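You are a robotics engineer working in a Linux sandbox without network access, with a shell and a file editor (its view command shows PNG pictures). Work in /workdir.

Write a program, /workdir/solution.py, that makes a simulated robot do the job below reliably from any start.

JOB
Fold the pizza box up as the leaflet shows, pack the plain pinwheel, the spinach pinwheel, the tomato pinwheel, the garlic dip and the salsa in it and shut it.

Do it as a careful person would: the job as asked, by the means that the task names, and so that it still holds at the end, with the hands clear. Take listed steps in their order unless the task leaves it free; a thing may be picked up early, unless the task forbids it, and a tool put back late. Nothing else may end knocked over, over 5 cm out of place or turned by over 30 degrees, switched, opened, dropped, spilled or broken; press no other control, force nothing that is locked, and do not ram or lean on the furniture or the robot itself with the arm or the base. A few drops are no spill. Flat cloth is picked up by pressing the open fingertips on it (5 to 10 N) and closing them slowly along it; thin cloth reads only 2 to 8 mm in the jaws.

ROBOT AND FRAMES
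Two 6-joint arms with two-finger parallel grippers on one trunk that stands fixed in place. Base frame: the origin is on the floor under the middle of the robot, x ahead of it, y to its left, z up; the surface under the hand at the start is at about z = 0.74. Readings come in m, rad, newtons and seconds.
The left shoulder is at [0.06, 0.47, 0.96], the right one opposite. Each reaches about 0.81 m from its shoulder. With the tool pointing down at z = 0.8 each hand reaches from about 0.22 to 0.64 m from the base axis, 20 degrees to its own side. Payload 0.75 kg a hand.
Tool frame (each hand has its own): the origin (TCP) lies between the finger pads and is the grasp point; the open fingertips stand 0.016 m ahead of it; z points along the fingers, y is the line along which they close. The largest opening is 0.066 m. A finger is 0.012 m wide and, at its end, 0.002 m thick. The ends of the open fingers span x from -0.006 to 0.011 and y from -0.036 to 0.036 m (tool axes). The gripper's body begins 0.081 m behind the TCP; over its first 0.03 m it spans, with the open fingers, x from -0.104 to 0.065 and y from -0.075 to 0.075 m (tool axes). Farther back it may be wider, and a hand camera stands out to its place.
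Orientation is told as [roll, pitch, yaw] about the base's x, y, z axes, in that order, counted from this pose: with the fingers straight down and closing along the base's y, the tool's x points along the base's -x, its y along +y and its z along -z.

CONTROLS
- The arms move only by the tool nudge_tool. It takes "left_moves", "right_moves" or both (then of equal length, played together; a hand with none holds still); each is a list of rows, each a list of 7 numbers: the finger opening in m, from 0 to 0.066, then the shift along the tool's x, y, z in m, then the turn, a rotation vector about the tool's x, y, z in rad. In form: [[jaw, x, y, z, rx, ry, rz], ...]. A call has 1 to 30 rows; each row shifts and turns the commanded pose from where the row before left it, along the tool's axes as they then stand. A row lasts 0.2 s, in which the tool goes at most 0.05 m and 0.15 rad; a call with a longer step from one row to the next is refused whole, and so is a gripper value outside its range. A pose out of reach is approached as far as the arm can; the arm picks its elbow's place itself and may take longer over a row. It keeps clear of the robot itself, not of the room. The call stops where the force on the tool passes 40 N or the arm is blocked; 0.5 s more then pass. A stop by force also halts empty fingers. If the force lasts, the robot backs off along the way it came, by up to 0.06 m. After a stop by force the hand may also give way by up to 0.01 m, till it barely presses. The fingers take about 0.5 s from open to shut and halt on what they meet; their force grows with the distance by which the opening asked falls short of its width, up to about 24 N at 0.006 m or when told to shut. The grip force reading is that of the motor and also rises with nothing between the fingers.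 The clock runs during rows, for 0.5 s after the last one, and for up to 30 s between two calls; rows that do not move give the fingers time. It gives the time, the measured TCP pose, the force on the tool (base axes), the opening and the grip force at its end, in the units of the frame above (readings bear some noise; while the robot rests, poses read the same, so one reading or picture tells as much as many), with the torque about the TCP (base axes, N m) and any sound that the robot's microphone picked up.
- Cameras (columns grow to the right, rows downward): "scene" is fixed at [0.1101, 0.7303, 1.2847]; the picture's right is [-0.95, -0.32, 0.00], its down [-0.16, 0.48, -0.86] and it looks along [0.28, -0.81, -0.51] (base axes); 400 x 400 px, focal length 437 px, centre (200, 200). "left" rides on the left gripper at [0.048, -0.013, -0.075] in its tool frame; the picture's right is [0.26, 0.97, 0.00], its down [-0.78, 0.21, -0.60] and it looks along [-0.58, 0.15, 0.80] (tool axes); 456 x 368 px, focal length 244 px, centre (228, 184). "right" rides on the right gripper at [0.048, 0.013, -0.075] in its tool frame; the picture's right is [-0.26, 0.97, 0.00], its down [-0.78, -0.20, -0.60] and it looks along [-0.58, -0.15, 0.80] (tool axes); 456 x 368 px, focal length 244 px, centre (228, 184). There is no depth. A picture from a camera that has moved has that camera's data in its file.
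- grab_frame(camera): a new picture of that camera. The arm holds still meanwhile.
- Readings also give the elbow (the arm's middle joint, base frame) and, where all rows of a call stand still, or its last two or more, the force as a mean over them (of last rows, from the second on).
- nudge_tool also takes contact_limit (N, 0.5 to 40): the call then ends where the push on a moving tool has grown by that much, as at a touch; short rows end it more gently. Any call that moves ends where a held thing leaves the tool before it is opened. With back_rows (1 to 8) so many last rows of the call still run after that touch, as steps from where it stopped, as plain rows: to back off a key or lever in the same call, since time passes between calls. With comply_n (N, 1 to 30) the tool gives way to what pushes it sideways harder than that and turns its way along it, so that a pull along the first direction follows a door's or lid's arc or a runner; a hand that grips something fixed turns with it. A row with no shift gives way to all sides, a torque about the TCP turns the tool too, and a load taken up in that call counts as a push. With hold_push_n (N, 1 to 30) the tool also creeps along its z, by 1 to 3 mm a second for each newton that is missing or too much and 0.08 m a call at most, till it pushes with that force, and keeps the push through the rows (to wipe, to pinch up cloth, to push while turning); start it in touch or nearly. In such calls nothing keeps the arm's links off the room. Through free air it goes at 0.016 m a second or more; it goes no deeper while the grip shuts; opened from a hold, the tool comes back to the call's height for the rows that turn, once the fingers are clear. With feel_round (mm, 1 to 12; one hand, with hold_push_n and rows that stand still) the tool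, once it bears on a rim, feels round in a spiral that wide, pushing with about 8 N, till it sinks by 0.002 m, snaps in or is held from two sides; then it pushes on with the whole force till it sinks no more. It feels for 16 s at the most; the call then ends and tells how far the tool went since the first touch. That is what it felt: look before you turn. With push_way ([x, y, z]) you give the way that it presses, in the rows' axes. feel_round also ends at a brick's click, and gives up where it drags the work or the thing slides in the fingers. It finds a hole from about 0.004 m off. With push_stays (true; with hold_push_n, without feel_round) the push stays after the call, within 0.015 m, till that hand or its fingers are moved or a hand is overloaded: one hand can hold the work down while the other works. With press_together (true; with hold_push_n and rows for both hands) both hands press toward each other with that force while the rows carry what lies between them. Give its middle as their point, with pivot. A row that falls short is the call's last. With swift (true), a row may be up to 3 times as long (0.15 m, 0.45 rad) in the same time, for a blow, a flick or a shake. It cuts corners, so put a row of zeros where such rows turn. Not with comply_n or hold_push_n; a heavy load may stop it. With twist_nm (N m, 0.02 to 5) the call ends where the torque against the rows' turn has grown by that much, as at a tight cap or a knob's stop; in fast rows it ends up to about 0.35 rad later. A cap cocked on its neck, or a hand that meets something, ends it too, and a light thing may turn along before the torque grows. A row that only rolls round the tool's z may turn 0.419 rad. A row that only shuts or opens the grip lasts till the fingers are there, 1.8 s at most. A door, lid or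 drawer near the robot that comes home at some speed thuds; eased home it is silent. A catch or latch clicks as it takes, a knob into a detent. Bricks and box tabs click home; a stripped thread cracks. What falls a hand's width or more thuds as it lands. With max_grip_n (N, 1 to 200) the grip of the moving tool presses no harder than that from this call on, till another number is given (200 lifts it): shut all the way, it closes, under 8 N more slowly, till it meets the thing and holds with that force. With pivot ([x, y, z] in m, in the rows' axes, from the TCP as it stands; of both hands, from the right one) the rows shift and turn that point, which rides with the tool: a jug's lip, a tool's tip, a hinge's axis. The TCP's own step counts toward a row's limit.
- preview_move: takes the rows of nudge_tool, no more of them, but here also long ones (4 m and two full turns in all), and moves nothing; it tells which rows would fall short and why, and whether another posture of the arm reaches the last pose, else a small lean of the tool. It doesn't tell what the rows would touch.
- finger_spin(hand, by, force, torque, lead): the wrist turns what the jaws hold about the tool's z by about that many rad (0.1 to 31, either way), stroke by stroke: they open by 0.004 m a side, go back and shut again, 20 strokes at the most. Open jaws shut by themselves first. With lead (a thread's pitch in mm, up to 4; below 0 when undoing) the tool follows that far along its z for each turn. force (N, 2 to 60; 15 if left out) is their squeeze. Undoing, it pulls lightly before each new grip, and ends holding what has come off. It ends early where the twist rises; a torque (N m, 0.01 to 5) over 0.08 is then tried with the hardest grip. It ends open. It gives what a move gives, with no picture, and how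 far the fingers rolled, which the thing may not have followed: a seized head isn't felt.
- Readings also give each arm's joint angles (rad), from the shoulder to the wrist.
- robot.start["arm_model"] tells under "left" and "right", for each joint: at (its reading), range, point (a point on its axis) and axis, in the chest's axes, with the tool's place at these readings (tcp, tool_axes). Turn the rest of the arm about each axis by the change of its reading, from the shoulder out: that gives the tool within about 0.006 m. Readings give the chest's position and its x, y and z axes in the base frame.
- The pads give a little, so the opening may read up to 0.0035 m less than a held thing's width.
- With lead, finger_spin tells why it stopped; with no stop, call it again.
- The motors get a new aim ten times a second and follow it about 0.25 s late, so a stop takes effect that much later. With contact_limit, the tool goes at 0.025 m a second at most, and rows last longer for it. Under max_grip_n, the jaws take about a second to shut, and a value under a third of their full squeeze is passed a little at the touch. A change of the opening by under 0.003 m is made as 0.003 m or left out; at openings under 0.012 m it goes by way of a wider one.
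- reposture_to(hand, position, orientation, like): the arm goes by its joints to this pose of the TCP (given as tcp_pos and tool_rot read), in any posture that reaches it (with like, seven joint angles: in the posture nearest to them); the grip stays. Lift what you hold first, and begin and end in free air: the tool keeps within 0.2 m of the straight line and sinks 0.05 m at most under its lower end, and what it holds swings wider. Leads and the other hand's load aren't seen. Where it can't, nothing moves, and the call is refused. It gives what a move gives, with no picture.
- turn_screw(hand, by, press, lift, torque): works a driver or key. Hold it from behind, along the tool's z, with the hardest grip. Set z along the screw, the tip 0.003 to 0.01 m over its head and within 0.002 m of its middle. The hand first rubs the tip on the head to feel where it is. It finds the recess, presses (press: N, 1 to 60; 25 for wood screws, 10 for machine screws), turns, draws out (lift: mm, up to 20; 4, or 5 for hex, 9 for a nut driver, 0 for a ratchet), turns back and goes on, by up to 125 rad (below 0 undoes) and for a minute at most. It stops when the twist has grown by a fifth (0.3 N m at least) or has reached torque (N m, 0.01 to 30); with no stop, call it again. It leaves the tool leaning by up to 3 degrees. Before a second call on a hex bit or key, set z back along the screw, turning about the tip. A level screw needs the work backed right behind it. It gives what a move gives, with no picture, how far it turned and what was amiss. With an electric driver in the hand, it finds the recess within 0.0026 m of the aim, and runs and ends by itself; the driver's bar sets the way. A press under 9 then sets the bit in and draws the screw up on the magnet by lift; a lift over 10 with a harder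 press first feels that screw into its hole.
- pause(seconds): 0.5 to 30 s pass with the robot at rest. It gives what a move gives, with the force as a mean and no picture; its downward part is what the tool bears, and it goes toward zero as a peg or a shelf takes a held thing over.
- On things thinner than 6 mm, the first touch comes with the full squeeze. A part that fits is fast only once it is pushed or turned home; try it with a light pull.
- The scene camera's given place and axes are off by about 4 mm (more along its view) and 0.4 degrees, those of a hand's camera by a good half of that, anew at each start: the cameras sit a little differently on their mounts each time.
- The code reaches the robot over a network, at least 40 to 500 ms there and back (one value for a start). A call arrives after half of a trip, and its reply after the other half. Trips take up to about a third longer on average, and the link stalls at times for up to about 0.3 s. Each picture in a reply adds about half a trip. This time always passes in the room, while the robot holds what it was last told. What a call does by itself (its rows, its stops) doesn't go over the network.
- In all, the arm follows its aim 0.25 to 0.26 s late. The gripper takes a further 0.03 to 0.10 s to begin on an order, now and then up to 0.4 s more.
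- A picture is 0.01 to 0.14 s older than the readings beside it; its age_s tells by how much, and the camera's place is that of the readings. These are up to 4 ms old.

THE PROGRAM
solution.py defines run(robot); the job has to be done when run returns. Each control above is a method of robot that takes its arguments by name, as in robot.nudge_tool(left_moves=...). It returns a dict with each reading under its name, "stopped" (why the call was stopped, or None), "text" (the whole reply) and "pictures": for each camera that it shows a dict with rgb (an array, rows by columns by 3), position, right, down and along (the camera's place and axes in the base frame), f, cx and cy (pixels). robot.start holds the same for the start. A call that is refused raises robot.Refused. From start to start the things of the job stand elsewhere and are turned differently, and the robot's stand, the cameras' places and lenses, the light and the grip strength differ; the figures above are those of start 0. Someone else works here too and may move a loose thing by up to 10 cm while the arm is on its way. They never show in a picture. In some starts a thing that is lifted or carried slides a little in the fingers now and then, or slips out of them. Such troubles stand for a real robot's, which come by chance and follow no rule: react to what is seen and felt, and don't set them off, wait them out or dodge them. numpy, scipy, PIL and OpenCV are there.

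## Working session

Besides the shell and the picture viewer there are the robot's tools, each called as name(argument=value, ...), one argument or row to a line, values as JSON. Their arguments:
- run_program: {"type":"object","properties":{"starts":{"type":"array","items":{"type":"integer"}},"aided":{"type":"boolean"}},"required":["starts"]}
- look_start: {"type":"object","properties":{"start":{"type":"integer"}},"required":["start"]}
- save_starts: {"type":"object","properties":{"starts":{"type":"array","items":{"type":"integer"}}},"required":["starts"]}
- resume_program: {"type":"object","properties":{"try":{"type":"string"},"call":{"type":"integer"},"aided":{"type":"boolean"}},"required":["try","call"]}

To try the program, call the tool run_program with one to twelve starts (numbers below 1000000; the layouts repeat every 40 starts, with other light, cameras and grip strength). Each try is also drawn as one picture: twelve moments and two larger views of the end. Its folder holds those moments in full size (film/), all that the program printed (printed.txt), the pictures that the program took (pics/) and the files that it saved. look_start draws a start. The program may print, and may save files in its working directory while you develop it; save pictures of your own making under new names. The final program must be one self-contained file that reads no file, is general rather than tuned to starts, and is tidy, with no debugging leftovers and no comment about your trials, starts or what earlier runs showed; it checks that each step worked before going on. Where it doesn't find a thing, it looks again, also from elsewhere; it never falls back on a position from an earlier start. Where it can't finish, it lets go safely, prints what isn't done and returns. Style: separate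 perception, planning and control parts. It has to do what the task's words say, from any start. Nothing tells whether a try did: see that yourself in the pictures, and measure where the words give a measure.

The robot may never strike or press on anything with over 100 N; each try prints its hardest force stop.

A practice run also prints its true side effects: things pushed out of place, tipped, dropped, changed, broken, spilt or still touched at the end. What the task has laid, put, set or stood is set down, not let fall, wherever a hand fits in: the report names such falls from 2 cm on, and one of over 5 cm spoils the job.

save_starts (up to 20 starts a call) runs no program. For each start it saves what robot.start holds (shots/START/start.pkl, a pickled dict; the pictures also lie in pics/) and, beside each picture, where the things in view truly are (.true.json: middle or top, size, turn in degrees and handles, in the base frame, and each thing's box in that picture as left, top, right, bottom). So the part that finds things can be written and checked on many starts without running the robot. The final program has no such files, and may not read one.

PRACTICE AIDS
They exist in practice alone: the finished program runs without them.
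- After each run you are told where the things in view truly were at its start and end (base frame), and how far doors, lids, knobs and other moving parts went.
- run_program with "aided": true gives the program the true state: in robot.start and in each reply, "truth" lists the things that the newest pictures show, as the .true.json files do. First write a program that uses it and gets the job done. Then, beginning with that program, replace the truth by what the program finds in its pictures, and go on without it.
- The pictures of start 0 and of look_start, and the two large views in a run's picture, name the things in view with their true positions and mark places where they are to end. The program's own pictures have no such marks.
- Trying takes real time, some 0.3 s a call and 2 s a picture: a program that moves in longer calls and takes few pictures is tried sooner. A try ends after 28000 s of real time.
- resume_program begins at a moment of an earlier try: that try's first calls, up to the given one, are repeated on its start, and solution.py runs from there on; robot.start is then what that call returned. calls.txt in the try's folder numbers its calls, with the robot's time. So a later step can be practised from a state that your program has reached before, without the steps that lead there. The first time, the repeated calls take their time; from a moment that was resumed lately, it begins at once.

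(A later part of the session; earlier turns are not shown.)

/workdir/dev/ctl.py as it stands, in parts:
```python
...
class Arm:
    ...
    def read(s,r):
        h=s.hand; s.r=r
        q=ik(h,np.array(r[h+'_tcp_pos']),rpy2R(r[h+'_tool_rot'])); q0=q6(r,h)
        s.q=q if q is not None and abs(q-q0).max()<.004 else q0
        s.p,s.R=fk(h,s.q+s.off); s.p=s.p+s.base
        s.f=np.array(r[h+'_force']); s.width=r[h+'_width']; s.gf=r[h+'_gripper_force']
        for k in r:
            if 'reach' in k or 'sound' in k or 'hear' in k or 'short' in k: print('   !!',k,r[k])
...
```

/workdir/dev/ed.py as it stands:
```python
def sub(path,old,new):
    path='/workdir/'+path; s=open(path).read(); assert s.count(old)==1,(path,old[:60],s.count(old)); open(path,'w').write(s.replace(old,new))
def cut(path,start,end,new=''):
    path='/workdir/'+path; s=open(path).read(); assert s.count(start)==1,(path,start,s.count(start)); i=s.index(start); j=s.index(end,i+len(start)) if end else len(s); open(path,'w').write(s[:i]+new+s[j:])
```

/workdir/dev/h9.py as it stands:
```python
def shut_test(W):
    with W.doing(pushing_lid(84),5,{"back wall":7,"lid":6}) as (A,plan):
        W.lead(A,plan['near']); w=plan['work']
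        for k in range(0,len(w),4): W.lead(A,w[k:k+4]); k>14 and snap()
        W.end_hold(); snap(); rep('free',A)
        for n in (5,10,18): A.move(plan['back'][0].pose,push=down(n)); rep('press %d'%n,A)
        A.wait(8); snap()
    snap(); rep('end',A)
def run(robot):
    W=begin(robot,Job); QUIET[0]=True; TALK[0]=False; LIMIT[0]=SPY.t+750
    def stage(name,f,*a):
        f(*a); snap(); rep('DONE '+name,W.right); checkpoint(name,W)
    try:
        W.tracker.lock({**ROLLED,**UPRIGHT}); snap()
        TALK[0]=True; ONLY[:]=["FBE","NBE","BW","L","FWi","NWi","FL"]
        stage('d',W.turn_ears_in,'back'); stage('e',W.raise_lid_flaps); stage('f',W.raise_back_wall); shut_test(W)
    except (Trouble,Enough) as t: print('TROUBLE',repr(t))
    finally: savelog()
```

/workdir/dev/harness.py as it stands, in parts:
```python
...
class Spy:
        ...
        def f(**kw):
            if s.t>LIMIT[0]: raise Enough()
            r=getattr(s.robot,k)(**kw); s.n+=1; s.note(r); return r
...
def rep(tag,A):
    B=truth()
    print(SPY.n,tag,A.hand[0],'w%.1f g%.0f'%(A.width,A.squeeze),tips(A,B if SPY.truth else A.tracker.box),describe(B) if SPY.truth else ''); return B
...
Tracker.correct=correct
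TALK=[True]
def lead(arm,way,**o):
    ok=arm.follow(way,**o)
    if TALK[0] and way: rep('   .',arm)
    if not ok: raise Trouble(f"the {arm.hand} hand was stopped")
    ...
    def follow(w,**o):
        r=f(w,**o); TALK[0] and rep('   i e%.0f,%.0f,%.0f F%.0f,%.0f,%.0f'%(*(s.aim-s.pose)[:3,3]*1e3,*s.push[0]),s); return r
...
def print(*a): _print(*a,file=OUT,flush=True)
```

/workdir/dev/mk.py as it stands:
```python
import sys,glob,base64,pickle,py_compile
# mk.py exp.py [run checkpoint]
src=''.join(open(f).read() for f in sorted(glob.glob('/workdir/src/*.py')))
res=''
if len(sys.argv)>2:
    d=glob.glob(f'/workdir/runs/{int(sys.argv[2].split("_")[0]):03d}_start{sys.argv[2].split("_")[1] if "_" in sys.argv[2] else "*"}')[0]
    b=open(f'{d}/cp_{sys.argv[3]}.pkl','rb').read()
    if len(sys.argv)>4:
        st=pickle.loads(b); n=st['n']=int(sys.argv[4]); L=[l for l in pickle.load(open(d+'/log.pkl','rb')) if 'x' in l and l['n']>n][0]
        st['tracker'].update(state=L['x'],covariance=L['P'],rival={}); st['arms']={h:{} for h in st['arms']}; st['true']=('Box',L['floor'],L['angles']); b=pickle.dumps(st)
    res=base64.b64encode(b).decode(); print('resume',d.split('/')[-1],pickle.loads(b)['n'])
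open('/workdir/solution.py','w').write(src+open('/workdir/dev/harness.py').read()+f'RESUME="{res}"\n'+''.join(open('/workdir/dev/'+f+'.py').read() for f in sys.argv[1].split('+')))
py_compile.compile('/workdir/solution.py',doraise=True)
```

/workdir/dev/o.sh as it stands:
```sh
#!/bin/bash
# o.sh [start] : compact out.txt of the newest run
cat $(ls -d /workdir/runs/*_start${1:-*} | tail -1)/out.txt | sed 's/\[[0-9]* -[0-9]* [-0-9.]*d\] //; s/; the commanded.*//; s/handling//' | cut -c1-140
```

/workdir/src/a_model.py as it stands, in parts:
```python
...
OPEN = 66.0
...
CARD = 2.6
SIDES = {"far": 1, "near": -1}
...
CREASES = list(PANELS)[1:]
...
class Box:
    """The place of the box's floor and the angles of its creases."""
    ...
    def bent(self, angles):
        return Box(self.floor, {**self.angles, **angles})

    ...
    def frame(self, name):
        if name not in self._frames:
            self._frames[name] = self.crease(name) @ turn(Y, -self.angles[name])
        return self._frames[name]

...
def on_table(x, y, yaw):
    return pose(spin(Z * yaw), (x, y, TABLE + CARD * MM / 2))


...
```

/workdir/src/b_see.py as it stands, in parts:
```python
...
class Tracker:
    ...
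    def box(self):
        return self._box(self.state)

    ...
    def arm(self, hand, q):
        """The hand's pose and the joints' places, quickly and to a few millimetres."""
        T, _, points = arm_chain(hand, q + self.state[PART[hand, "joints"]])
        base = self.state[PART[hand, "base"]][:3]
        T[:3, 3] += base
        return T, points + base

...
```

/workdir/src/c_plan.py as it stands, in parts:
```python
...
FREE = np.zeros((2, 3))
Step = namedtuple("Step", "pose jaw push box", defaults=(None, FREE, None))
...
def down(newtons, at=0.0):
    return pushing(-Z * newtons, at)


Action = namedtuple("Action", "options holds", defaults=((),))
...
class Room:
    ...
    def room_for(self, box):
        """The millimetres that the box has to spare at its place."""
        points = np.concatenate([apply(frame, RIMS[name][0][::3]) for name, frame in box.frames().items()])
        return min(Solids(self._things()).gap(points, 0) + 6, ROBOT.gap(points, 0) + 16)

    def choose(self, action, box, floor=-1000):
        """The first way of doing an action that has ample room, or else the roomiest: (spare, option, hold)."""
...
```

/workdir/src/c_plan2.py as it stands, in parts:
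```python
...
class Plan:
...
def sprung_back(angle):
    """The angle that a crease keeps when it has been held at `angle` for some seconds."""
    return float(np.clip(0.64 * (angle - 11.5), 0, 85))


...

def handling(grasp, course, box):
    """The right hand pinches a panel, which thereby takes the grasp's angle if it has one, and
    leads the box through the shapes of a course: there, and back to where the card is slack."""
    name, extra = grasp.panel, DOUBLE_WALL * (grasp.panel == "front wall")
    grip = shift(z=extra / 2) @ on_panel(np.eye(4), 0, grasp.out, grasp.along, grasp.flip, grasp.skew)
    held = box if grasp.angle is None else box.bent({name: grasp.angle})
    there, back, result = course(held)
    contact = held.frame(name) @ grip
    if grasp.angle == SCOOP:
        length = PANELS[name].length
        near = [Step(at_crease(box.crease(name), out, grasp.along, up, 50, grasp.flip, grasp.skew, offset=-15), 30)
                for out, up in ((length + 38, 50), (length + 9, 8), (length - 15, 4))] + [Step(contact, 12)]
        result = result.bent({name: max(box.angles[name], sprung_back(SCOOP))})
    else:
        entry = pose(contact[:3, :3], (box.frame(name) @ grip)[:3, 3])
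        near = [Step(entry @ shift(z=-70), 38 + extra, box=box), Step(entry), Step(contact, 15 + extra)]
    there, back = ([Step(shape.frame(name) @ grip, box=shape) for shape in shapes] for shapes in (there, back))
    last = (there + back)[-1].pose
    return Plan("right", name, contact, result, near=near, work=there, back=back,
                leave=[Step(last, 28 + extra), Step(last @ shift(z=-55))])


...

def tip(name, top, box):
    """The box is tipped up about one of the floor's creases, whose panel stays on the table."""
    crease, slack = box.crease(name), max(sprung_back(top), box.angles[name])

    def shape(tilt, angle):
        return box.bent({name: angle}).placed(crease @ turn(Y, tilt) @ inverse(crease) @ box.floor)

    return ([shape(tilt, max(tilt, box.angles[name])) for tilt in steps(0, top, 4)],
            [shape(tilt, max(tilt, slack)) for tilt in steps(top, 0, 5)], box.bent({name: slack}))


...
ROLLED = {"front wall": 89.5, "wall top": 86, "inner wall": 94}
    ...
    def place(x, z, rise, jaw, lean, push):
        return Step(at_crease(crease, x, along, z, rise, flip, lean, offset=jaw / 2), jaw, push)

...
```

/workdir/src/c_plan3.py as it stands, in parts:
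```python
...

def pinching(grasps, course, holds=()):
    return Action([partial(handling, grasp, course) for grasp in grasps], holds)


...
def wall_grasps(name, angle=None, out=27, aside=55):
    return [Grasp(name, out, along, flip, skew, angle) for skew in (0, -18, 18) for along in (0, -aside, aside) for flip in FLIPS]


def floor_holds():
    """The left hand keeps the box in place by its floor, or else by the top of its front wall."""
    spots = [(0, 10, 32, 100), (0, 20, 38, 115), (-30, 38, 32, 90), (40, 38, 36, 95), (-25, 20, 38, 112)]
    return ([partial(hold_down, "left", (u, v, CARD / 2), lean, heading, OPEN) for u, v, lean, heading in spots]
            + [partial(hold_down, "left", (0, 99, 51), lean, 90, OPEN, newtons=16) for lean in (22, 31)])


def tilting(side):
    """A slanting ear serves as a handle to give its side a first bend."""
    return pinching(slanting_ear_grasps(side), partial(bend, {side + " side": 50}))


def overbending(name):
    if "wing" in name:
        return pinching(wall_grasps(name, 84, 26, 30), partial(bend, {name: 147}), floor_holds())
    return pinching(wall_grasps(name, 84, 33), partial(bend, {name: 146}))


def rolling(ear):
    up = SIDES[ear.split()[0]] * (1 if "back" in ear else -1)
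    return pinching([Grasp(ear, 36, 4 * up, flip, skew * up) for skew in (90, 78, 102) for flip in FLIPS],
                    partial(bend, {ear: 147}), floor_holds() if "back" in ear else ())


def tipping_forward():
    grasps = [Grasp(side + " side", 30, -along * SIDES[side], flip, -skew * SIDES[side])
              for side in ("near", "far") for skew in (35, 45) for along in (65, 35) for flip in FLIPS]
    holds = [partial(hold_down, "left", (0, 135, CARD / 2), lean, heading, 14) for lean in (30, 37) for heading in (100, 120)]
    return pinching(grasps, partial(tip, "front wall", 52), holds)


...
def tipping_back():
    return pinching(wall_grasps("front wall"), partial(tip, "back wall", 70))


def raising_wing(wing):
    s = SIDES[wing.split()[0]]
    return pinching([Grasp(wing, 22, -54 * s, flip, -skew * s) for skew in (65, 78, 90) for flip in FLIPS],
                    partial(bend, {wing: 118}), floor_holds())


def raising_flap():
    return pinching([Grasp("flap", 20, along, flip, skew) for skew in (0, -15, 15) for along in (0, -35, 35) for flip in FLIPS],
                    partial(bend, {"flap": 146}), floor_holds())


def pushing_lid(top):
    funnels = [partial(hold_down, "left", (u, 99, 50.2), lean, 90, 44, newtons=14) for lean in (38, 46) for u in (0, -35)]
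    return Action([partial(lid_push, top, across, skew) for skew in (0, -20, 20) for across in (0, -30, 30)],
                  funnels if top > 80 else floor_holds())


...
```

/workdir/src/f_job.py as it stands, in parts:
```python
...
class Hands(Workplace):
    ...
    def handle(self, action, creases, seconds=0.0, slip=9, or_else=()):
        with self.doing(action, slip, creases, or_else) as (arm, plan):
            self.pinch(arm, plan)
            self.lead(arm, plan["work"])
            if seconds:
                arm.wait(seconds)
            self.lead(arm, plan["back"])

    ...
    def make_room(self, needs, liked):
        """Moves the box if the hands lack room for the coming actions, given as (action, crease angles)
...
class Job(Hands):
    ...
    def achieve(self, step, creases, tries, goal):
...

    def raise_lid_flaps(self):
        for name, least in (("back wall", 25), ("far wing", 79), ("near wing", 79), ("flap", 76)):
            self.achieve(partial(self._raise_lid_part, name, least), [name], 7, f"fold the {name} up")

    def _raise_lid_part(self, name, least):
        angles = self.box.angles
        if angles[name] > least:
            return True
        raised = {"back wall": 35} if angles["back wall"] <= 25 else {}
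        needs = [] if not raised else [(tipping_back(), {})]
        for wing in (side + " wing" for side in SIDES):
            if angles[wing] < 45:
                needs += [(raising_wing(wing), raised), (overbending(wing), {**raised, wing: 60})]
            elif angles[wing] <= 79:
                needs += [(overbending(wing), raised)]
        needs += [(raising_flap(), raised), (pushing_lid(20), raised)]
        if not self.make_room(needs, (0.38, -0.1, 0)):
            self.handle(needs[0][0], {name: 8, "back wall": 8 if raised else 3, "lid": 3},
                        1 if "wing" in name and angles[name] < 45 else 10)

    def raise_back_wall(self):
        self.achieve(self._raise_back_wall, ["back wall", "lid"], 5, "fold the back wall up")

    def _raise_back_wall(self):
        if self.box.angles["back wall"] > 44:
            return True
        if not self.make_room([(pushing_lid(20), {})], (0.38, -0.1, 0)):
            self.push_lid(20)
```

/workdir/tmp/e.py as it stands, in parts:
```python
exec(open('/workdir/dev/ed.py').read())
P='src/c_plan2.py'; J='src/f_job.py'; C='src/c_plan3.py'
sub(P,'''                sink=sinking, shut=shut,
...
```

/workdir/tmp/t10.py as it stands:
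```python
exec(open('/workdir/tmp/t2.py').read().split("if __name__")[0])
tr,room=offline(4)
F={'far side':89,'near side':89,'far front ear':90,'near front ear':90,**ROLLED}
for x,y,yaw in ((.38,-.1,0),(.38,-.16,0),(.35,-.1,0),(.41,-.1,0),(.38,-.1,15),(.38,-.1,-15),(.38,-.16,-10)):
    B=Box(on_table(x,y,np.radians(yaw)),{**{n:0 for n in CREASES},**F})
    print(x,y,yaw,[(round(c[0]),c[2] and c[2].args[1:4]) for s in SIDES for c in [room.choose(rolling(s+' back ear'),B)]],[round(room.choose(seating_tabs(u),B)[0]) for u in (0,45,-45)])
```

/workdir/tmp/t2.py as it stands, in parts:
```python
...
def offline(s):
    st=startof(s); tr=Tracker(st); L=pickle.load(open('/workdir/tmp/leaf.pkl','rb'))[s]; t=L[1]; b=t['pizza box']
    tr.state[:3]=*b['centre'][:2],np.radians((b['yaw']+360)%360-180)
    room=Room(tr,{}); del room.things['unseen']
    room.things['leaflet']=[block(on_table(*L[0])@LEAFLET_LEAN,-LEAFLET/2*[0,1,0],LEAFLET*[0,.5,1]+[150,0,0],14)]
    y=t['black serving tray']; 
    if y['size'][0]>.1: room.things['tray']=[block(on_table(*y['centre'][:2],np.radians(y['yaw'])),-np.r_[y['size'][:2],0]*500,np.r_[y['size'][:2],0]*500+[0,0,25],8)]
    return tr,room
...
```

resume_program(
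  try="055_start0",
  call=316,
  aided=true,
)

```text
start 0: the program ran to its end; ended at 1202 s after 116 calls; force stops 0; side effects: none; picture: runs/056_start0/film.png
truly, at the start (base frame, m): pizza box middle [0.331, -0.102, 0.741], turned -175.0 degrees; plain pinwheel middle [0.568, 0.243, 0.754], turned -93.0 degrees; pizza box inside top [0.331, -0.103, 0.743], turned -175.0 degrees; spinach pinwheel middle [0.483, 0.247, 0.754], turned -23.0 degrees; tomato pinwheel middle [0.399, 0.252, 0.754], turned 47.0 degrees; garlic dip middle [0.524, 0.163, 0.754], turned 87.0 degrees; salsa middle [0.434, 0.168, 0.754], turned 87.0 degrees; pizza box front wall middle [0.321, 0.024, 0.741], turned to -0.0 degrees (shut 90.0, open 0.0); pizza box right side middle [0.211, -0.111, 0.741], turned to 0.0 degrees (shut 90.0, open 0.0); pizza box right front ear middle [0.2, 0.016, 0.741], turned to -0.0 degrees (shut 90.0, open 0.0); pizza box wall top middle [0.319, 0.052, 0.741], turned to -0.0 degrees (shut 90.0, open 0.0); pizza box inner wall middle [0.317, 0.079, 0.741], turned to 0.0 degrees (shut 90.0, open 0.0); pizza box left side middle [0.452, -0.092, 0.741], turned to 0.0 degrees (shut 90.0, open 0.0); pizza box left front ear middle [0.442, 0.035, 0.741], turned to -0.0 degrees (shut 90.0, open 0.0); pizza box back wall middle [0.341, -0.228, 0.741], turned to -0.0 degrees (shut 90.0, open 0.0); pizza box right back ear middle [0.221, -0.237, 0.741], turned to 0.0 degrees (shut 90.0, open 0.0)
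truly, at the end (base frame, m): pizza box middle [0.36, -0.135, 0.741], turned -170.0 degrees; plain pinwheel middle [0.569, 0.244, 0.754], turned -93.0 degrees; pizza box inside top [0.36, -0.137, 0.743], turned -170.0 degrees; spinach pinwheel middle [0.484, 0.249, 0.754], turned -23.0 degrees; tomato pinwheel middle [0.399, 0.253, 0.754], turned 47.0 degrees; garlic dip middle [0.524, 0.164, 0.754], turned 87.0 degrees; salsa middle [0.434, 0.169, 0.754], turned 87.0 degrees; pizza box left back ear middle [0.445, -0.223, 0.766], turned to 83.9 degrees (shut 90.0, open 0.0); pizza box back wall middle [0.381, -0.258, 0.748], turned to 15.2 degrees (shut 90.0, open 0.0); pizza box lid middle [0.399, -0.367, 0.797], turned to 11.0 degrees (shut 90.0, open 0.0); pizza box left lid wing middle [0.51, -0.351, 0.799], turned to 1.2 degrees (shut 90.0, open 0.0); pizza box right back ear middle [0.308, -0.25, 0.767], turned to 76.3 degrees (shut 90.0, open 0.0); pizza box left side middle [0.455, -0.119, 0.766], turned to 89.2 degrees (shut 90.0, open 0.0); pizza box right lid wing middle [0.29, -0.389, 0.799], turned to 0.7 degrees (shut 90.0, open 0.0); pizza box right side middle [0.264, -0.151, 0.766], turned to 88.6 degrees (shut 90.0, open 0.0); pizza box lid flap middle [0.417, -0.47, 0.849], turned to 0.6 degrees (shut 90.0, open 0.0)
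truly, parts that move: pizza box front wall turns from 90 (shut) to 0 (open) degrees: -0 at the start, -0 to 93 on the way, 89.6 at the end; pizza box right side turns from 90 (shut) to 0 (open) degrees: 0 at the start, 0 to 91.2 on the way, 88.6 at the end; pizza box right front ear turns from 90 (shut) to 0 (open) degrees: -0 at the start, -0 to 106.6 on the way, 89.6 at the end; pizza box wall top turns from 90 (shut) to 0 (open) degrees: -0 at the start, -0 to 95 on the way, 75.4 at the end; pizza box inner wall turns from 90 (shut) to 0 (open) degrees: 0 at the start, 0 to 109.3 on the way, 103.5 at the end; pizza box left side turns from 90 (shut) to 0 (open) degrees: 0 at the start, 0 to 90 on the way, 89.2 at the end; pizza box left front ear turns from 90 (shut) to 0 (open) degrees: -0 at the start, -0 to 106.8 on the way, 89.6 at the end; pizza box back wall turns from 90 (shut) to 0 (open) degrees: -0 at the start, -2.7 to 45.7 on the way, 15.2 at the end
```

```bash
cd /workdir && dev/o.sh
```

```text
317 == [(far back ear, 36, 4, 1, 102, None), bend] hold_down[left, (-30, 38, 1.3), 32, 90, 66.0] spare 14 t=708 
323    . l w65.3 g0 (-65 38 6.1) (-0 36 9.8) FBE=-2 NBE=-3
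326    . r w15.1 g0 (111 -125 29.0) (96 -126 29.3) FBE=-2 NBE=-3
328    . r w2.1 g24 (79 -58 29.3) FBE=147 NBE=-3
330    . r w2.1 g24 (63 -94 29.6) FBE=84 NBE=-3
331    . r w28.1 g0 (82 -108 86.4) (79 -80 86.5) FBE=84 NBE=-3
336 == [(near back ear, 36, -4, 1, -102, None), bend] hold_down[left, (0, 99, 51), 31, 90, 66.0] spare 14 t=765 
340    . l w65.8 g0 (-33 103 51.9) (33 102 53.6) [378 -162 -10.9d z11 r-6 p-0] BW=-3 FBE=84 NBE=-3
342   #6 r diff m94 s4.2 z1 err -4 3 1.2d WT=91-5~1 IW=88+6~1 BW=-3+3~0
turn the near back ear in: the box is not where it was; trying again
345 == [(near back ear, 36, -4, 1, -102, None), bend] hold_down[left, (0, 99, 51), 31, 90, 66.0] spare 14 t=788 
349    . l w65.8 g0 (-34 107 50.1) (31 104 52.0) [378 -163 -10.7d z6 r-3 p-0] BW=-3 FBE=84 NBE=-3
352    . r w15.1 g0 (-105 -131 18.5) (-90 -132 18.9) [378 -163 -10.9d z5 r-3 p-0] BW=-3 FBE=84 NBE=-3
355    . r w4.7 g24 (-63 -66 21.2) (-66 -64 21.3) [374 -164 -11.3d z7 r-4 p-0] BW=-3 FBE=84 NBE=131
357    . r w2.3 g24 (-53 -96 20.0) [373 -165 -11.4d z6 r-4 p-0] BW=-3 FBE=84 NBE=84
358    . r w28.3 g0 (-68 -112 71.7) (-66 -84 73.5) [373 -164 -11.5d z6 r-4 p-0] BW=-3 FBE=84 NBE=77
364 DONE d r w66.0 g0 (-1 -59 65.5) (-37 -106 96.0) FBE=84 NBE=77
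checkpoint d 365 t=847
365 == [(front wall, 27, 0, 1, 0, None), slide]  spare 14 t=847 
370    . r w22.1 g0 (-0 116 27.8) (0 94 28.0) FBE=84 NBE=77
372    . r w8.6 g24 (-0 109 28.0) (-0 100 28.1) FBE=84 NBE=77
373    . r w34.6 g0 (-2 126 85.0) (-1 91 85.3) FBE=84 NBE=77
375 == [(front wall, 27, 0, -1, 0, None), tip]  spare 14 t=898 
378    . r w21.6 g0 (-1 92 24.1) (-1 114 23.8) FBE=84 NBE=77
380    . r w12.7 g24 (3 97 16.7) (3 109 20.1) [378 -200 -0.8d z113 r55 p-0] BW=19 L=37 FBE=84 NBE=78
382    . r w8.6 g24 (0 100 21.0) (-0 109 20.7) [378 -108 -1.5d z4 r1 p-1] BW=14 L=37 FBE=84 NBE=76
383    . r w34.6 g0 (1 89 82.9) (1 123 82.6) BW=13 L=37 FBE=84 NBE=76
385 == [(front wall, 27, 0, -1, 0, None), tip]  spare 14 t=965 
388    . r w21.6 g0 (-0 92 28.7) (-1 114 28.5) BW=13 L=11 FBE=84 NBE=76
390    . r w13.0 g24 (3 97 20.9) (3 110 24.8) [378 -203 -0.3d z109 r53 p-0] BW=20 L=34 FBE=84 NBE=78
392    . r w8.6 g24 (0 101 27.1) (-0 109 27.1) BW=15 L=34 FBE=84 NBE=76
393    . r w34.6 g0 (3 90 82.6) (2 125 82.3) BW=15 L=34 FBE=84 NBE=76
395 == [(front wall, 27, 0, -1, 0, None), tip]  spare 14 t=1030 
398    . r w21.6 g0 (-0 95 29.6) (-1 116 29.4) BW=15 L=11 FBE=84 NBE=76
400    . r w13.0 g24 (3 97 22.8) (3 109 26.8) [374 -203 0.2d z107 r52 p-0] BW=21 L=32 FBE=84 NBE=78
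402    . r w8.6 g24 (1 100 28.6) (1 109 28.5) BW=15 L=32 FBE=84 NBE=76
403    . r w34.6 g0 (0 90 83.2) (-1 125 82.8) BW=15 L=32 FBE=84 NBE=76
405 == [(front wall, 27, 0, 1, 0, None), slide]  spare 14 t=1095 
408    . r w22.1 g0 (-2 116 27.6) (-1 94 27.8) BW=15 L=11 FBE=84 NBE=76
410    . r w8.6 g24 (-1 109 26.4) (-1 100 26.5) BW=15 L=11 FBE=84 NBE=76
411    . r w34.6 g0 (-1 121 83.3) (-1 87 83.6) BW=14 L=11 FBE=84 NBE=76
413 == [(front wall, 27, 0, 1, 0, None), slide]  spare 14 t=1120 
416    . r w22.1 g0 (2 114 23.9) (2 92 24.2) BW=14 L=11 FBE=84 NBE=76
418    . r w8.6 g24 (3 108 23.8) (3 100 23.9) [362 -135 9.8d z3 r0 p-0] BW=14 L=11 FBE=84 NBE=76
419    . r w34.6 g0 (4 122 85.4) (4 87 85.8) BW=14 L=11 FBE=84 NBE=76
422 == [(front wall, 27, 0, -1, 0, None), tip]  spare 14 t=1168 
425    . r w22.1 g0 (2 91 26.8) (2 113 26.6) BW=14 L=10 FBE=84 NBE=76
427    . r w12.7 g24 (5 97 20.4) (5 109 23.9) [377 -225 10.5d z110 r54 p0] BW=21 L=34 FBE=84 NBE=78
429    . r w8.3 g24 (2 100 23.8) (2 108 23.6) [359 -135 9.6d z1 r1 p-0] BW=16 L=34 FBE=84 NBE=76
430    . r w34.3 g0 (2 88 83.8) (2 122 83.4) BW=15 L=34 FBE=84 NBE=76
TROUBLE Trouble('fold the back wall up')
```

```bash
cd /workdir && cat > tmp/p.py <<'EOF'
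exec(open('/workdir/dev/ed.py').read())
cut('src/c_plan3.py','''def floor_holds():''','''def tilting''','''def floor_holds():
    """The left hand keeps the box in place."""
    return [partial(hold_down, "left", (u, v, CARD / 2), lean, heading, OPEN) for u, v, lean, heading in (
        (0, 10, 32, 100), (0, 20, 38, 115), (-30, 38, 32, 90), (40, 36, 37, 98), (-25, 20, 38, 112), (45, 22, 39, 112))]


''')
sub('src/c_plan3.py','partial(bend, {ear: 147})','partial(bend, {ear: 150})')
sub('src/c_plan3.py','''def pinching(grasps, course, holds=()):
    return Action([partial(handling, grasp, course) for grasp in grasps], holds)''','''def pinching(grasps, course, holds=(), push=FREE):
    return Action([partial(handling, grasp, course, push=push) for grasp in grasps], holds)''')
sub('src/c_plan3.py','''partial(tip, "back wall", 70))''','''partial(tip, "back wall", 70), push=down(7))''')
sub('src/c_plan2.py','def handling(grasp, course, box):','def handling(grasp, course, box, push=FREE):')
sub('src/c_plan2.py','''    there, back = ([Step(shape.frame(name) @ grip, box=shape) for shape in shapes] for shapes in (there, back))
''','''    there = [Step(shape.frame(name) @ grip, None, push * min(1, k / 3), shape) for k, shape in enumerate(there)]
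    back = [Step(shape.frame(name) @ grip, None, push * (1 - k / len(back)), shape) for k, shape in enumerate(back, 1)]
''')
cut('src/f_job.py','''    def raise_lid_flaps(self):''','''    def raise_back_wall''','''    def raise_lid_flaps(self):
        self.achieve(self._raise_lid, ["back wall", "lid"], 5, "lift the lid off the table")
        for name, least in (("far wing", 79), ("near wing", 79), ("flap", 76)):
            self.achieve(partial(self._raise_lid_part, name, least), [name], 7, f"fold the {name} up")

    def _lid_needs(self, raised):
        angles, needs = self.box.angles, []
        for wing in (side + " wing" for side in SIDES):
            if angles[wing] < 45:
                needs += [(raising_wing(wing), raised), (overbending(wing), {**raised, wing: 60})]
            elif angles[wing] <= 79:
                needs += [(overbending(wing), raised)]
        return needs + [(raising_flap(), raised), (pushing_lid(20), raised)]

    def _raise_lid(self):
        if self.box.angles["back wall"] + self.box.angles["lid"] > 23:
            return True
        if not self.make_room([(tipping_back(), {})] + self._lid_needs({"back wall": 28}), (0.38, -0.1, 0)):
            self.handle(tipping_back(), {"back wall": 10, "lid": 8}, 10)

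    def _raise_lid_part(self, name, least):
        angle = self.box.angles[name]
        if angle > least:
            return True
        needs = self._lid_needs({})
        if not self.make_room(needs, (0.38, -0.1, 0)):
            self.handle(needs[0][0], {name: 8, "back wall": 3, "lid": 3}, 1 if "wing" in name and angle < 45 else 10)

''')
sub('dev/harness.py','''    ok=arm.follow(way,**o)
    if TALK[0] and way: rep('   .',arm)''','''    n=FINE[0] if len(way)>8 else 99
    for k in range(0,max(len(way),1),n):
        ok=arm.follow(way[k:k+n],**o)
        if TALK[0] and way: rep('   .',arm)
        if not ok: break''')
sub('dev/harness.py','TALK=[True]','TALK=[True]; FINE=[99]')
sub('dev/h9.py',"stage('d',W.turn_ears_in,'back');","TALK[0]=False; stage('d',W.turn_ears_in,'back'); TALK[0]=True; FINE[0]=5;")
sub('dev/h9.py','SPY.t+750','SPY.t+900')
EOF
python3 tmp/p.py; python3 tmp/t10.py;  python3 dev/mk.py h9 55_0 c
```

```text
0.38 -0.1 0 [(14, ((-30, 38, 1.3), 32, 90)), (12, ((40, 36, 1.3), 37, 98))] [14, 14, 14]
0.38 -0.16 0 [(14, ((-30, 38, 1.3), 32, 90)), (0, ((45, 22, 1.3), 39, 112))] [14, 14, 14]
0.35 -0.1 0 [(14, ((-30, 38, 1.3), 32, 90)), (9, ((40, 36, 1.3), 37, 98))] [14, 14, 14]
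0.41 -0.1 0 [(14, ((-30, 38, 1.3), 32, 90)), (12, ((40, 36, 1.3), 37, 98))] [14, 13, 14]
0.38 -0.1 15 [(14, ((-30, 38, 1.3), 32, 90)), (12, ((40, 36, 1.3), 37, 98))] [14, 14, 14]
0.38 -0.1 -15 [(14, ((-30, 38, 1.3), 32, 90)), (14, ((40, 36, 1.3), 37, 98))] [14, 14, 14]
0.38 -0.16 -10 [(14, ((-25, 20, 1.3), 38, 112)), (-23, ((45, 22, 1.3), 39, 112))] [14, 14, 14]
resume 055_start0 316
```

resume_program(
  try="055_start0",
  call=316,
  aided=true,
)

```text
start 0: the program ran to its end; ended at 1097 s after 120 calls; force stops 0; side effects: none; picture: runs/057_start0/film.png
truly, at the start (base frame, m): pizza box middle [0.331, -0.102, 0.741], turned -175.0 degrees; plain pinwheel middle [0.568, 0.243, 0.754], turned -93.0 degrees; pizza box inside top [0.331, -0.103, 0.743], turned -175.0 degrees; spinach pinwheel middle [0.483, 0.247, 0.754], turned -23.0 degrees; tomato pinwheel middle [0.399, 0.252, 0.754], turned 47.0 degrees; garlic dip middle [0.524, 0.163, 0.754], turned 87.0 degrees; salsa middle [0.434, 0.168, 0.754], turned 87.0 degrees; pizza box front wall middle [0.321, 0.024, 0.741], turned to -0.0 degrees (shut 90.0, open 0.0); pizza box right side middle [0.211, -0.111, 0.741], turned to 0.0 degrees (shut 90.0, open 0.0); pizza box right front ear middle [0.2, 0.016, 0.741], turned to -0.0 degrees (shut 90.0, open 0.0); pizza box wall top middle [0.319, 0.052, 0.741], turned to -0.0 degrees (shut 90.0, open 0.0); pizza box inner wall middle [0.317, 0.079, 0.741], turned to 0.0 degrees (shut 90.0, open 0.0); pizza box left side middle [0.452, -0.092, 0.741], turned to 0.0 degrees (shut 90.0, open 0.0); pizza box left front ear middle [0.442, 0.035, 0.741], turned to -0.0 degrees (shut 90.0, open 0.0); pizza box back wall middle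 [0.341, -0.228, 0.741], turned to -0.0 degrees (shut 90.0, open 0.0); pizza box right back ear middle [0.221, -0.237, 0.741], turned to 0.0 degrees (shut 90.0, open 0.0)
truly, at the end (base frame, m): pizza box middle [0.379, -0.108, 0.741], turned 179.0 degrees; plain pinwheel middle [0.569, 0.244, 0.754], turned -93.0 degrees; pizza box inside top [0.379, -0.11, 0.743], turned 179.0 degrees; spinach pinwheel middle [0.484, 0.249, 0.754], turned -23.0 degrees; tomato pinwheel middle [0.399, 0.253, 0.754], turned 47.0 degrees; garlic dip middle [0.524, 0.164, 0.754], turned 87.0 degrees; salsa middle [0.434, 0.169, 0.754], turned 87.0 degrees; pizza box left back ear middle [0.446, -0.21, 0.766], turned to 85.5 degrees (shut 90.0, open 0.0); pizza box back wall middle [0.376, -0.233, 0.75], turned to 20.4 degrees (shut 90.0, open 0.0); pizza box lid middle [0.374, -0.347, 0.789], turned to -2.1 degrees (shut 90.0, open 0.0); pizza box left lid wing middle [0.486, -0.352, 0.79], turned to 1.3 degrees (shut 90.0, open 0.0); pizza box right back ear middle [0.308, -0.207, 0.766], turned to 86.1 degrees (shut 90.0, open 0.0); pizza box left side middle [0.476, -0.11, 0.766], turned to 89.2 degrees (shut 90.0, open 0.0); pizza box right lid wing middle [0.263, -0.348, 0.79], turned to 0.7 degrees (shut 90.0, open 0.0); pizza box lid flap middle [0.372, -0.458, 0.826], turned to 0.1 degrees (shut 90.0, open 0.0); pizza box right side middle [0.282, -0.106, 0.766], turned to 89.2 degrees (shut 90.0, open 0.0)
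truly, parts that move: pizza box front wall turns from 90 (shut) to 0 (open) degrees: -0 at the start, -0 to 90.5 on the way, 89.4 at the end; pizza box right side turns from 90 (shut) to 0 (open) degrees: 0 at the start, 0 to 89.3 on the way, 89.2 at the end; pizza box right front ear turns from 90 (shut) to 0 (open) degrees: -0 at the start, -0 to 89.6 on the way, 89.6 at the end; pizza box wall top turns from 90 (shut) to 0 (open) degrees: -0 at the start, -0 to 91 on the way, 83.6 at the end; pizza box inner wall turns from 90 (shut) to 0 (open) degrees: 0 at the start, 0 to 96.1 on the way, 95.5 at the end; pizza box left side turns from 90 (shut) to 0 (open) degrees: 0 at the start, 0 to 89.3 on the way, 89.2 at the end; pizza box left front ear turns from 90 (shut) to 0 (open) degrees: -0 at the start, -0 to 89.6 on the way, 89.6 at the end; pizza box back wall turns from 90 (shut) to 0 (open) degrees: -0 at the start, -0.2 to 58.9 on the way, 20.4 at the end
```

```bash
cd /workdir && dev/o.sh | cut -c1-120 | head -42
```

```text
317 == [(front wall, 27, 55, 1, 0, None), slide]  spare 14 t=708 FBE=-2 NBE=-3
325 == [(far back ear, 36, 4, 1, 102, None), bend] hold_down[left, (-30, 38, 1.3), 32, 90, 66.0] spare 14 t=727 FBE=-2 N
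345 == [(near back ear, 36, -4, -1, -90, None), bend] hold_down[left, (40, 36, 1.3), 37, 98, 66.0] spare 14 t=783 FBE=85
367 DONE d r w66.0 g0 (6 -64 104.4) (-36 -112 122.7) FBE=85 NBE=85
checkpoint d 368 t=835
368 == [(front wall, 27, 0, 1, 18, None), slide]  spare 14 t=835 
373    . r w22.1 g0 (1 117 29.8) (1 95 29.9) FBE=85 NBE=85
375    . r w8.6 g24 (2 110 29.9) (2 101 29.9) FBE=85 NBE=85
376    . r w8.6 g24 (2 109 30.0) (3 101 30.0) FBE=85 NBE=85
377    . r w34.6 g0 (-16 120 79.0) (-15 85 79.1) FBE=85 NBE=85
379 == [(front wall, 27, 0, -1, 0, None), tip]  spare 14 t=890 
382    . r w21.6 g0 (4 93 23.5) (4 114 23.3) FBE=85 NBE=85
384    . r w8.6 g24 (4 100 20.1) (4 109 20.4) [378 -126 -0.7d z34 r15 p-0] BW=8 FBE=85 NBE=85
385    . r w8.8 g24 (5 99 18.7) (5 108 19.3) [378 -153 0.5d z63 r31 p-0] BW=19 L=12 FBE=85 NBE=85
386    . r w9.4 g24 (6 98 17.5) (6 108 18.7) [374 -185 1.8d z80 r47 p-0] BW=39 L=7 FBE=85 NBE=85
387    . r w9.6 g24 (7 97 16.6) (7 107 17.9) [371 -203 2.7d z86 r58 p-0] BW=58 FBE=87 NBE=87
389    . r w8.6 g24 (5 99 17.6) (5 108 17.7) [374 -152 1.2d z70 r41 p1] BW=39 L=2 FBE=86 NBE=86
390    . r w8.6 g25 (5 101 19.4) (5 109 19.2) [375 -118 -0.5d z37 r20 p1] BW=21 L=2 FBE=86 NBE=86
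391    . r w8.6 g24 (4 101 21.7) (4 109 21.5) [375 -108 -1.3d z4 r1 p1] BW=21 L=2 FBE=86 NBE=86
392    . r w34.6 g0 (4 89 84.0) (3 123 83.6) BW=20 L=2 FBE=86 NBE=86
396 == [(front wall, 27, 0, -1, 0, None), tip]  spare 14 t=963 
400    . r w21.6 g0 (4 94 25.5) (4 115 25.3) BW=20 FBE=86 NBE=86
402    . r w8.6 g24 (5 100 23.3) (5 109 23.4) [374 -124 -0.9d z29 r16 p0] BW=20 FBE=86 NBE=86
403    . r w8.6 g24 (6 99 21.6) (6 107 21.9) [373 -149 0.1d z57 r33 p-0] BW=34 FBE=86 NBE=86
404    . r w8.8 g24 (7 98 20.1) (7 107 20.8) [370 -180 1.9d z78 r50 p-0] BW=50 FBE=86 NBE=86
405    . r w9.6 g24 (8 97 20.0) (8 106 21.2) [367 -200 3.0d z87 r59 p-0] BW=59 FBE=87 NBE=87
407    . r w8.6 g24 (7 99 20.3) (6 107 20.6) [371 -153 1.3d z68 r40 p1] BW=38 FBE=86 NBE=86
408    . r w8.6 g24 (6 100 22.2) (6 109 22.2) [371 -118 -0.4d z35 r19 p1] BW=22 FBE=86 NBE=86
409    . r w8.6 g24 (5 101 24.7) (5 110 24.5) BW=22 FBE=86 NBE=86
410    . r w34.6 g0 (5 88 81.2) (4 123 80.9) BW=21 FBE=86 NBE=86
412 == [(front wall, 27, 0, -1, 0, None), tip]  spare 14 t=1035 
415    . r w21.6 g0 (4 92 26.5) (4 114 26.2) BW=21 FBE=86 NBE=86
417    . r w8.6 g24 (5 100 24.1) (5 108 24.2) [371 -128 -0.7d z29 r16 p-0] BW=21 FBE=86 NBE=86
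418    . r w8.6 g24 (6 99 22.4) (6 107 22.6) [371 -151 0.2d z57 r34 p-1] BW=34 FBE=86 NBE=86
419    . r w8.8 g24 (7 98 21.3) (7 107 21.9) [366 -181 2.1d z78 r50 p-0] BW=50 FBE=86 NBE=86
420    . r w9.6 g24 (8 97 19.8) (7 106 21.1) [364 -203 3.1d z87 r59 p0] BW=59 FBE=87 NBE=87
422    . r w8.6 g24 (6 99 21.1) (6 107 21.4) [369 -155 0.8d z67 r40 p0] BW=39 FBE=86 NBE=86
423    . r w8.6 g24 (6 100 22.9) (6 108 22.8) [369 -120 -0.3d z35 r19 p1] BW=22 FBE=86 NBE=86
424    . r w8.6 g24 (5 101 25.1) (4 109 25.0) [368 -111 -1.4d z2 r0 p1] BW=22 FBE=86 NBE=86
425    . r w34.6 g0 (6 90 81.8) (5 125 81.4) BW=21 FBE=86 NBE=86
427 == [(front wall, 27, 0, 1, 0, None), slide]  spare 14 t=1077 
430    . r w21.6 g0 (2 113 23.3) (2 91 23.7) BW=21 FBE=86 NBE=86
```

```bash
cd /workdir && cat > tmp/t9.py <<'EOF'
exec(open('/workdir/tmp/t2.py').read().split("if __name__")[0])
tr,room=offline(4)
F={'far side':89,'near side':89,'far front ear':90,'near front ear':90,**ROLLED,'far back ear':84,'near back ear':84}
for x,y,yaw in ((.38,-.1,0),(.38,-.13,10),(.41,-.1,0)):
  for bw in (18,27):
    B=Box(on_table(x,y,np.radians(yaw)),{**{n:0 for n in CREASES},**F}); R={'back wall':bw}; Wn={**R,'far wing':85,'near wing':85}
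    L=[('tb%d'%a,pinching(wall_grasps("front wall"), partial(tip, "back wall", a)),{}) for a in (70,82)]+[(w[0]+k,f(w),{**R,w:a}) for w in('far wing','near wing') for k,f,a in(('1',raising_wing,0),('2',overbending,60))]+[('fl',raising_flap(),Wn),('p20',pushing_lid(20),{**Wn,'flap':85}),('p84',pushing_lid(84),{**Wn,'flap':85,'back wall':42,'lid':0})]
    print(x,y,yaw,bw,' '.join('%s=%.0f'%(k,room.choose(a,B.bent(an))[0]) for k,a,an in L),'room %.0f'%room.room_for(B))
EOF
python3 tmp/t9.py
```

```text
0.38 -0.1 0 18 tb70=14 tb82=14 f1=14 f2=14 n1=13 n2=14 fl=14 p20=-2 p84=14 room 87
0.38 -0.1 0 27 tb70=14 tb82=14 f1=14 f2=14 n1=14 n2=14 fl=14 p20=14 p84=14 room 87
0.38 -0.13 10 18 tb70=14 tb82=14 f1=6 f2=14 n1=14 n2=14 fl=14 p20=-2 p84=14 room 100
0.38 -0.13 10 27 tb70=14 tb82=14 f1=14 f2=14 n1=14 n2=14 fl=14 p20=14 p84=14 room 100
0.41 -0.1 0 18 tb70=14 tb82=14 f1=14 f2=14 n1=14 n2=14 fl=14 p20=-2 p84=14 room 116
0.41 -0.1 0 27 tb70=14 tb82=14 f1=14 f2=14 n1=14 n2=14 fl=14 p20=14 p84=14 room 116
```

```bash
cd /workdir && cat > tmp/p.py <<'EOF'
exec(open('/workdir/dev/ed.py').read())
sub('src/c_plan2.py','''def tip(name, top, box):
    """The box is tipped up about one of the floor's creases, whose panel stays on the table."""
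    crease, slack = box.crease(name), max(sprung_back(top), box.angles[name])''','''def tip(name, top, slack, box):
    """The box is tipped up about one of the floor's creases, whose panel stays on the table."""
    crease = box.crease(name)''')
sub('src/c_plan3.py','partial(tip, "back wall", 70)','partial(tip, "back wall", 84, 29)')
sub('src/c_plan3.py','partial(tip, "front wall", 52)','partial(tip, "front wall", 52, 26)')
sub('src/f_job.py','self.box.angles["lid"] > 23','self.box.angles["lid"] > 21')
sub('dev/h9.py',"FINE[0]=5;","FINE[0]=9;")
sub('dev/h9.py','SPY.t+900','SPY.t+1000')
EOF
python3 tmp/p.py;  python3 dev/mk.py h9 55_0 c
```

```text
resume 055_start0 316
```

resume_program(
  try="055_start0",
  call=316,
  aided=true,
)

```text
start 0: the program ran to its end; ended at 1422 s after 246 calls; force stops 1, the hardest at 40 N; side effects: pizza box lid is still touched; picture: runs/058_start0/film.png
truly, at the start (base frame, m): pizza box middle [0.331, -0.102, 0.741], turned -175.0 degrees; plain pinwheel middle [0.568, 0.243, 0.754], turned -93.0 degrees; pizza box inside top [0.331, -0.103, 0.743], turned -175.0 degrees; spinach pinwheel middle [0.483, 0.247, 0.754], turned -23.0 degrees; tomato pinwheel middle [0.399, 0.252, 0.754], turned 47.0 degrees; garlic dip middle [0.524, 0.163, 0.754], turned 87.0 degrees; salsa middle [0.434, 0.168, 0.754], turned 87.0 degrees; pizza box front wall middle [0.321, 0.024, 0.741], turned to -0.0 degrees (shut 90.0, open 0.0); pizza box right side middle [0.211, -0.111, 0.741], turned to 0.0 degrees (shut 90.0, open 0.0); pizza box right front ear middle [0.2, 0.016, 0.741], turned to -0.0 degrees (shut 90.0, open 0.0); pizza box wall top middle [0.319, 0.052, 0.741], turned to -0.0 degrees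 (shut 90.0, open 0.0); pizza box inner wall middle [0.317, 0.079, 0.741], turned to 0.0 degrees (shut 90.0, open 0.0); pizza box left side middle [0.452, -0.092, 0.741], turned to 0.0 degrees (shut 90.0, open 0.0); pizza box left front ear middle [0.442, 0.035, 0.741], turned to -0.0 degrees (shut 90.0, open 0.0); pizza box back wall middle [0.341, -0.228, 0.741], turned to -0.0 degrees (shut 90.0, open 0.0); pizza box right back ear middle [0.221, -0.237, 0.741], turned to 0.0 degrees (shut 90.0, open 0.0)
truly, at the end (base frame, m): pizza box middle [0.375, -0.103, 0.742], turned 179.0 degrees; plain pinwheel middle [0.569, 0.244, 0.754], turned -93.0 degrees; pizza box inside top [0.375, -0.105, 0.743], turned 179.0 degrees; spinach pinwheel middle [0.484, 0.249, 0.754], turned -23.0 degrees; tomato pinwheel middle [0.399, 0.253, 0.754], turned 47.0 degrees; garlic dip middle [0.524, 0.164, 0.754], turned 87.0 degrees; salsa middle [0.434, 0.169, 0.754], turned 87.0 degrees; pizza box lid middle [0.374, -0.155, 0.865], turned to 51.4 degrees (shut 90.0, open 0.0); pizza box right lid wing middle [0.281, -0.137, 0.855], turned to 86.0 degrees (shut 90.0, open 0.0); pizza box wall top middle [0.376, -0.005, 0.791], turned to 86.8 degrees (shut 90.0, open 0.0); pizza box lid flap middle [0.375, -0.079, 0.928], turned to 86.0 degrees (shut 90.0, open 0.0); pizza box left lid wing middle [0.468, -0.139, 0.855], turned to 85.8 degrees (shut 90.0, open 0.0); pizza box front wall middle [0.376, -0.002, 0.766], turned to 89.4 degrees (shut 90.0, open 0.0); pizza box inner wall middle [0.376, -0.009, 0.767], turned to 92.4 degrees (shut 90.0, open 0.0); pizza box back wall middle [0.373, -0.211, 0.766], turned to 77.3 degrees (shut 90.0, open 0.0); pizza box right back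 ear middle [0.304, -0.202, 0.766], turned to 88.6 degrees (shut 90.0, open 0.0)
truly, parts that move: pizza box front wall turns from 90 (shut) to 0 (open) degrees: -0 at the start, -0 to 90.5 on the way, 89.4 at the end; pizza box right side turns from 90 (shut) to 0 (open) degrees: 0 at the start, 0 to 89.3 on the way, 89 at the end; pizza box right front ear turns from 90 (shut) to 0 (open) degrees: -0 at the start, -0 to -0 on the way, -0 at the end; pizza box wall top turns from 90 (shut) to 0 (open) degrees: -0 at the start, -0 to 91 on the way, 86.8 at the end; pizza box inner wall turns from 90 (shut) to 0 (open) degrees: 0 at the start, 0 to 92.4 on the way, 92.4 at the end; pizza box left side turns from 90 (shut) to 0 (open) degrees: 0 at the start, 0 to 89.3 on the way, 89.1 at the end; pizza box left front ear turns from 90 (shut) to 0 (open) degrees: -0 at the start, -0 to 89.6 on the way, 89.6 at the end; pizza box back wall turns from 90 (shut) to 0 (open) degrees: -0 at the start, -0.7 to 90.8 on the way, 77.3 at the end
```

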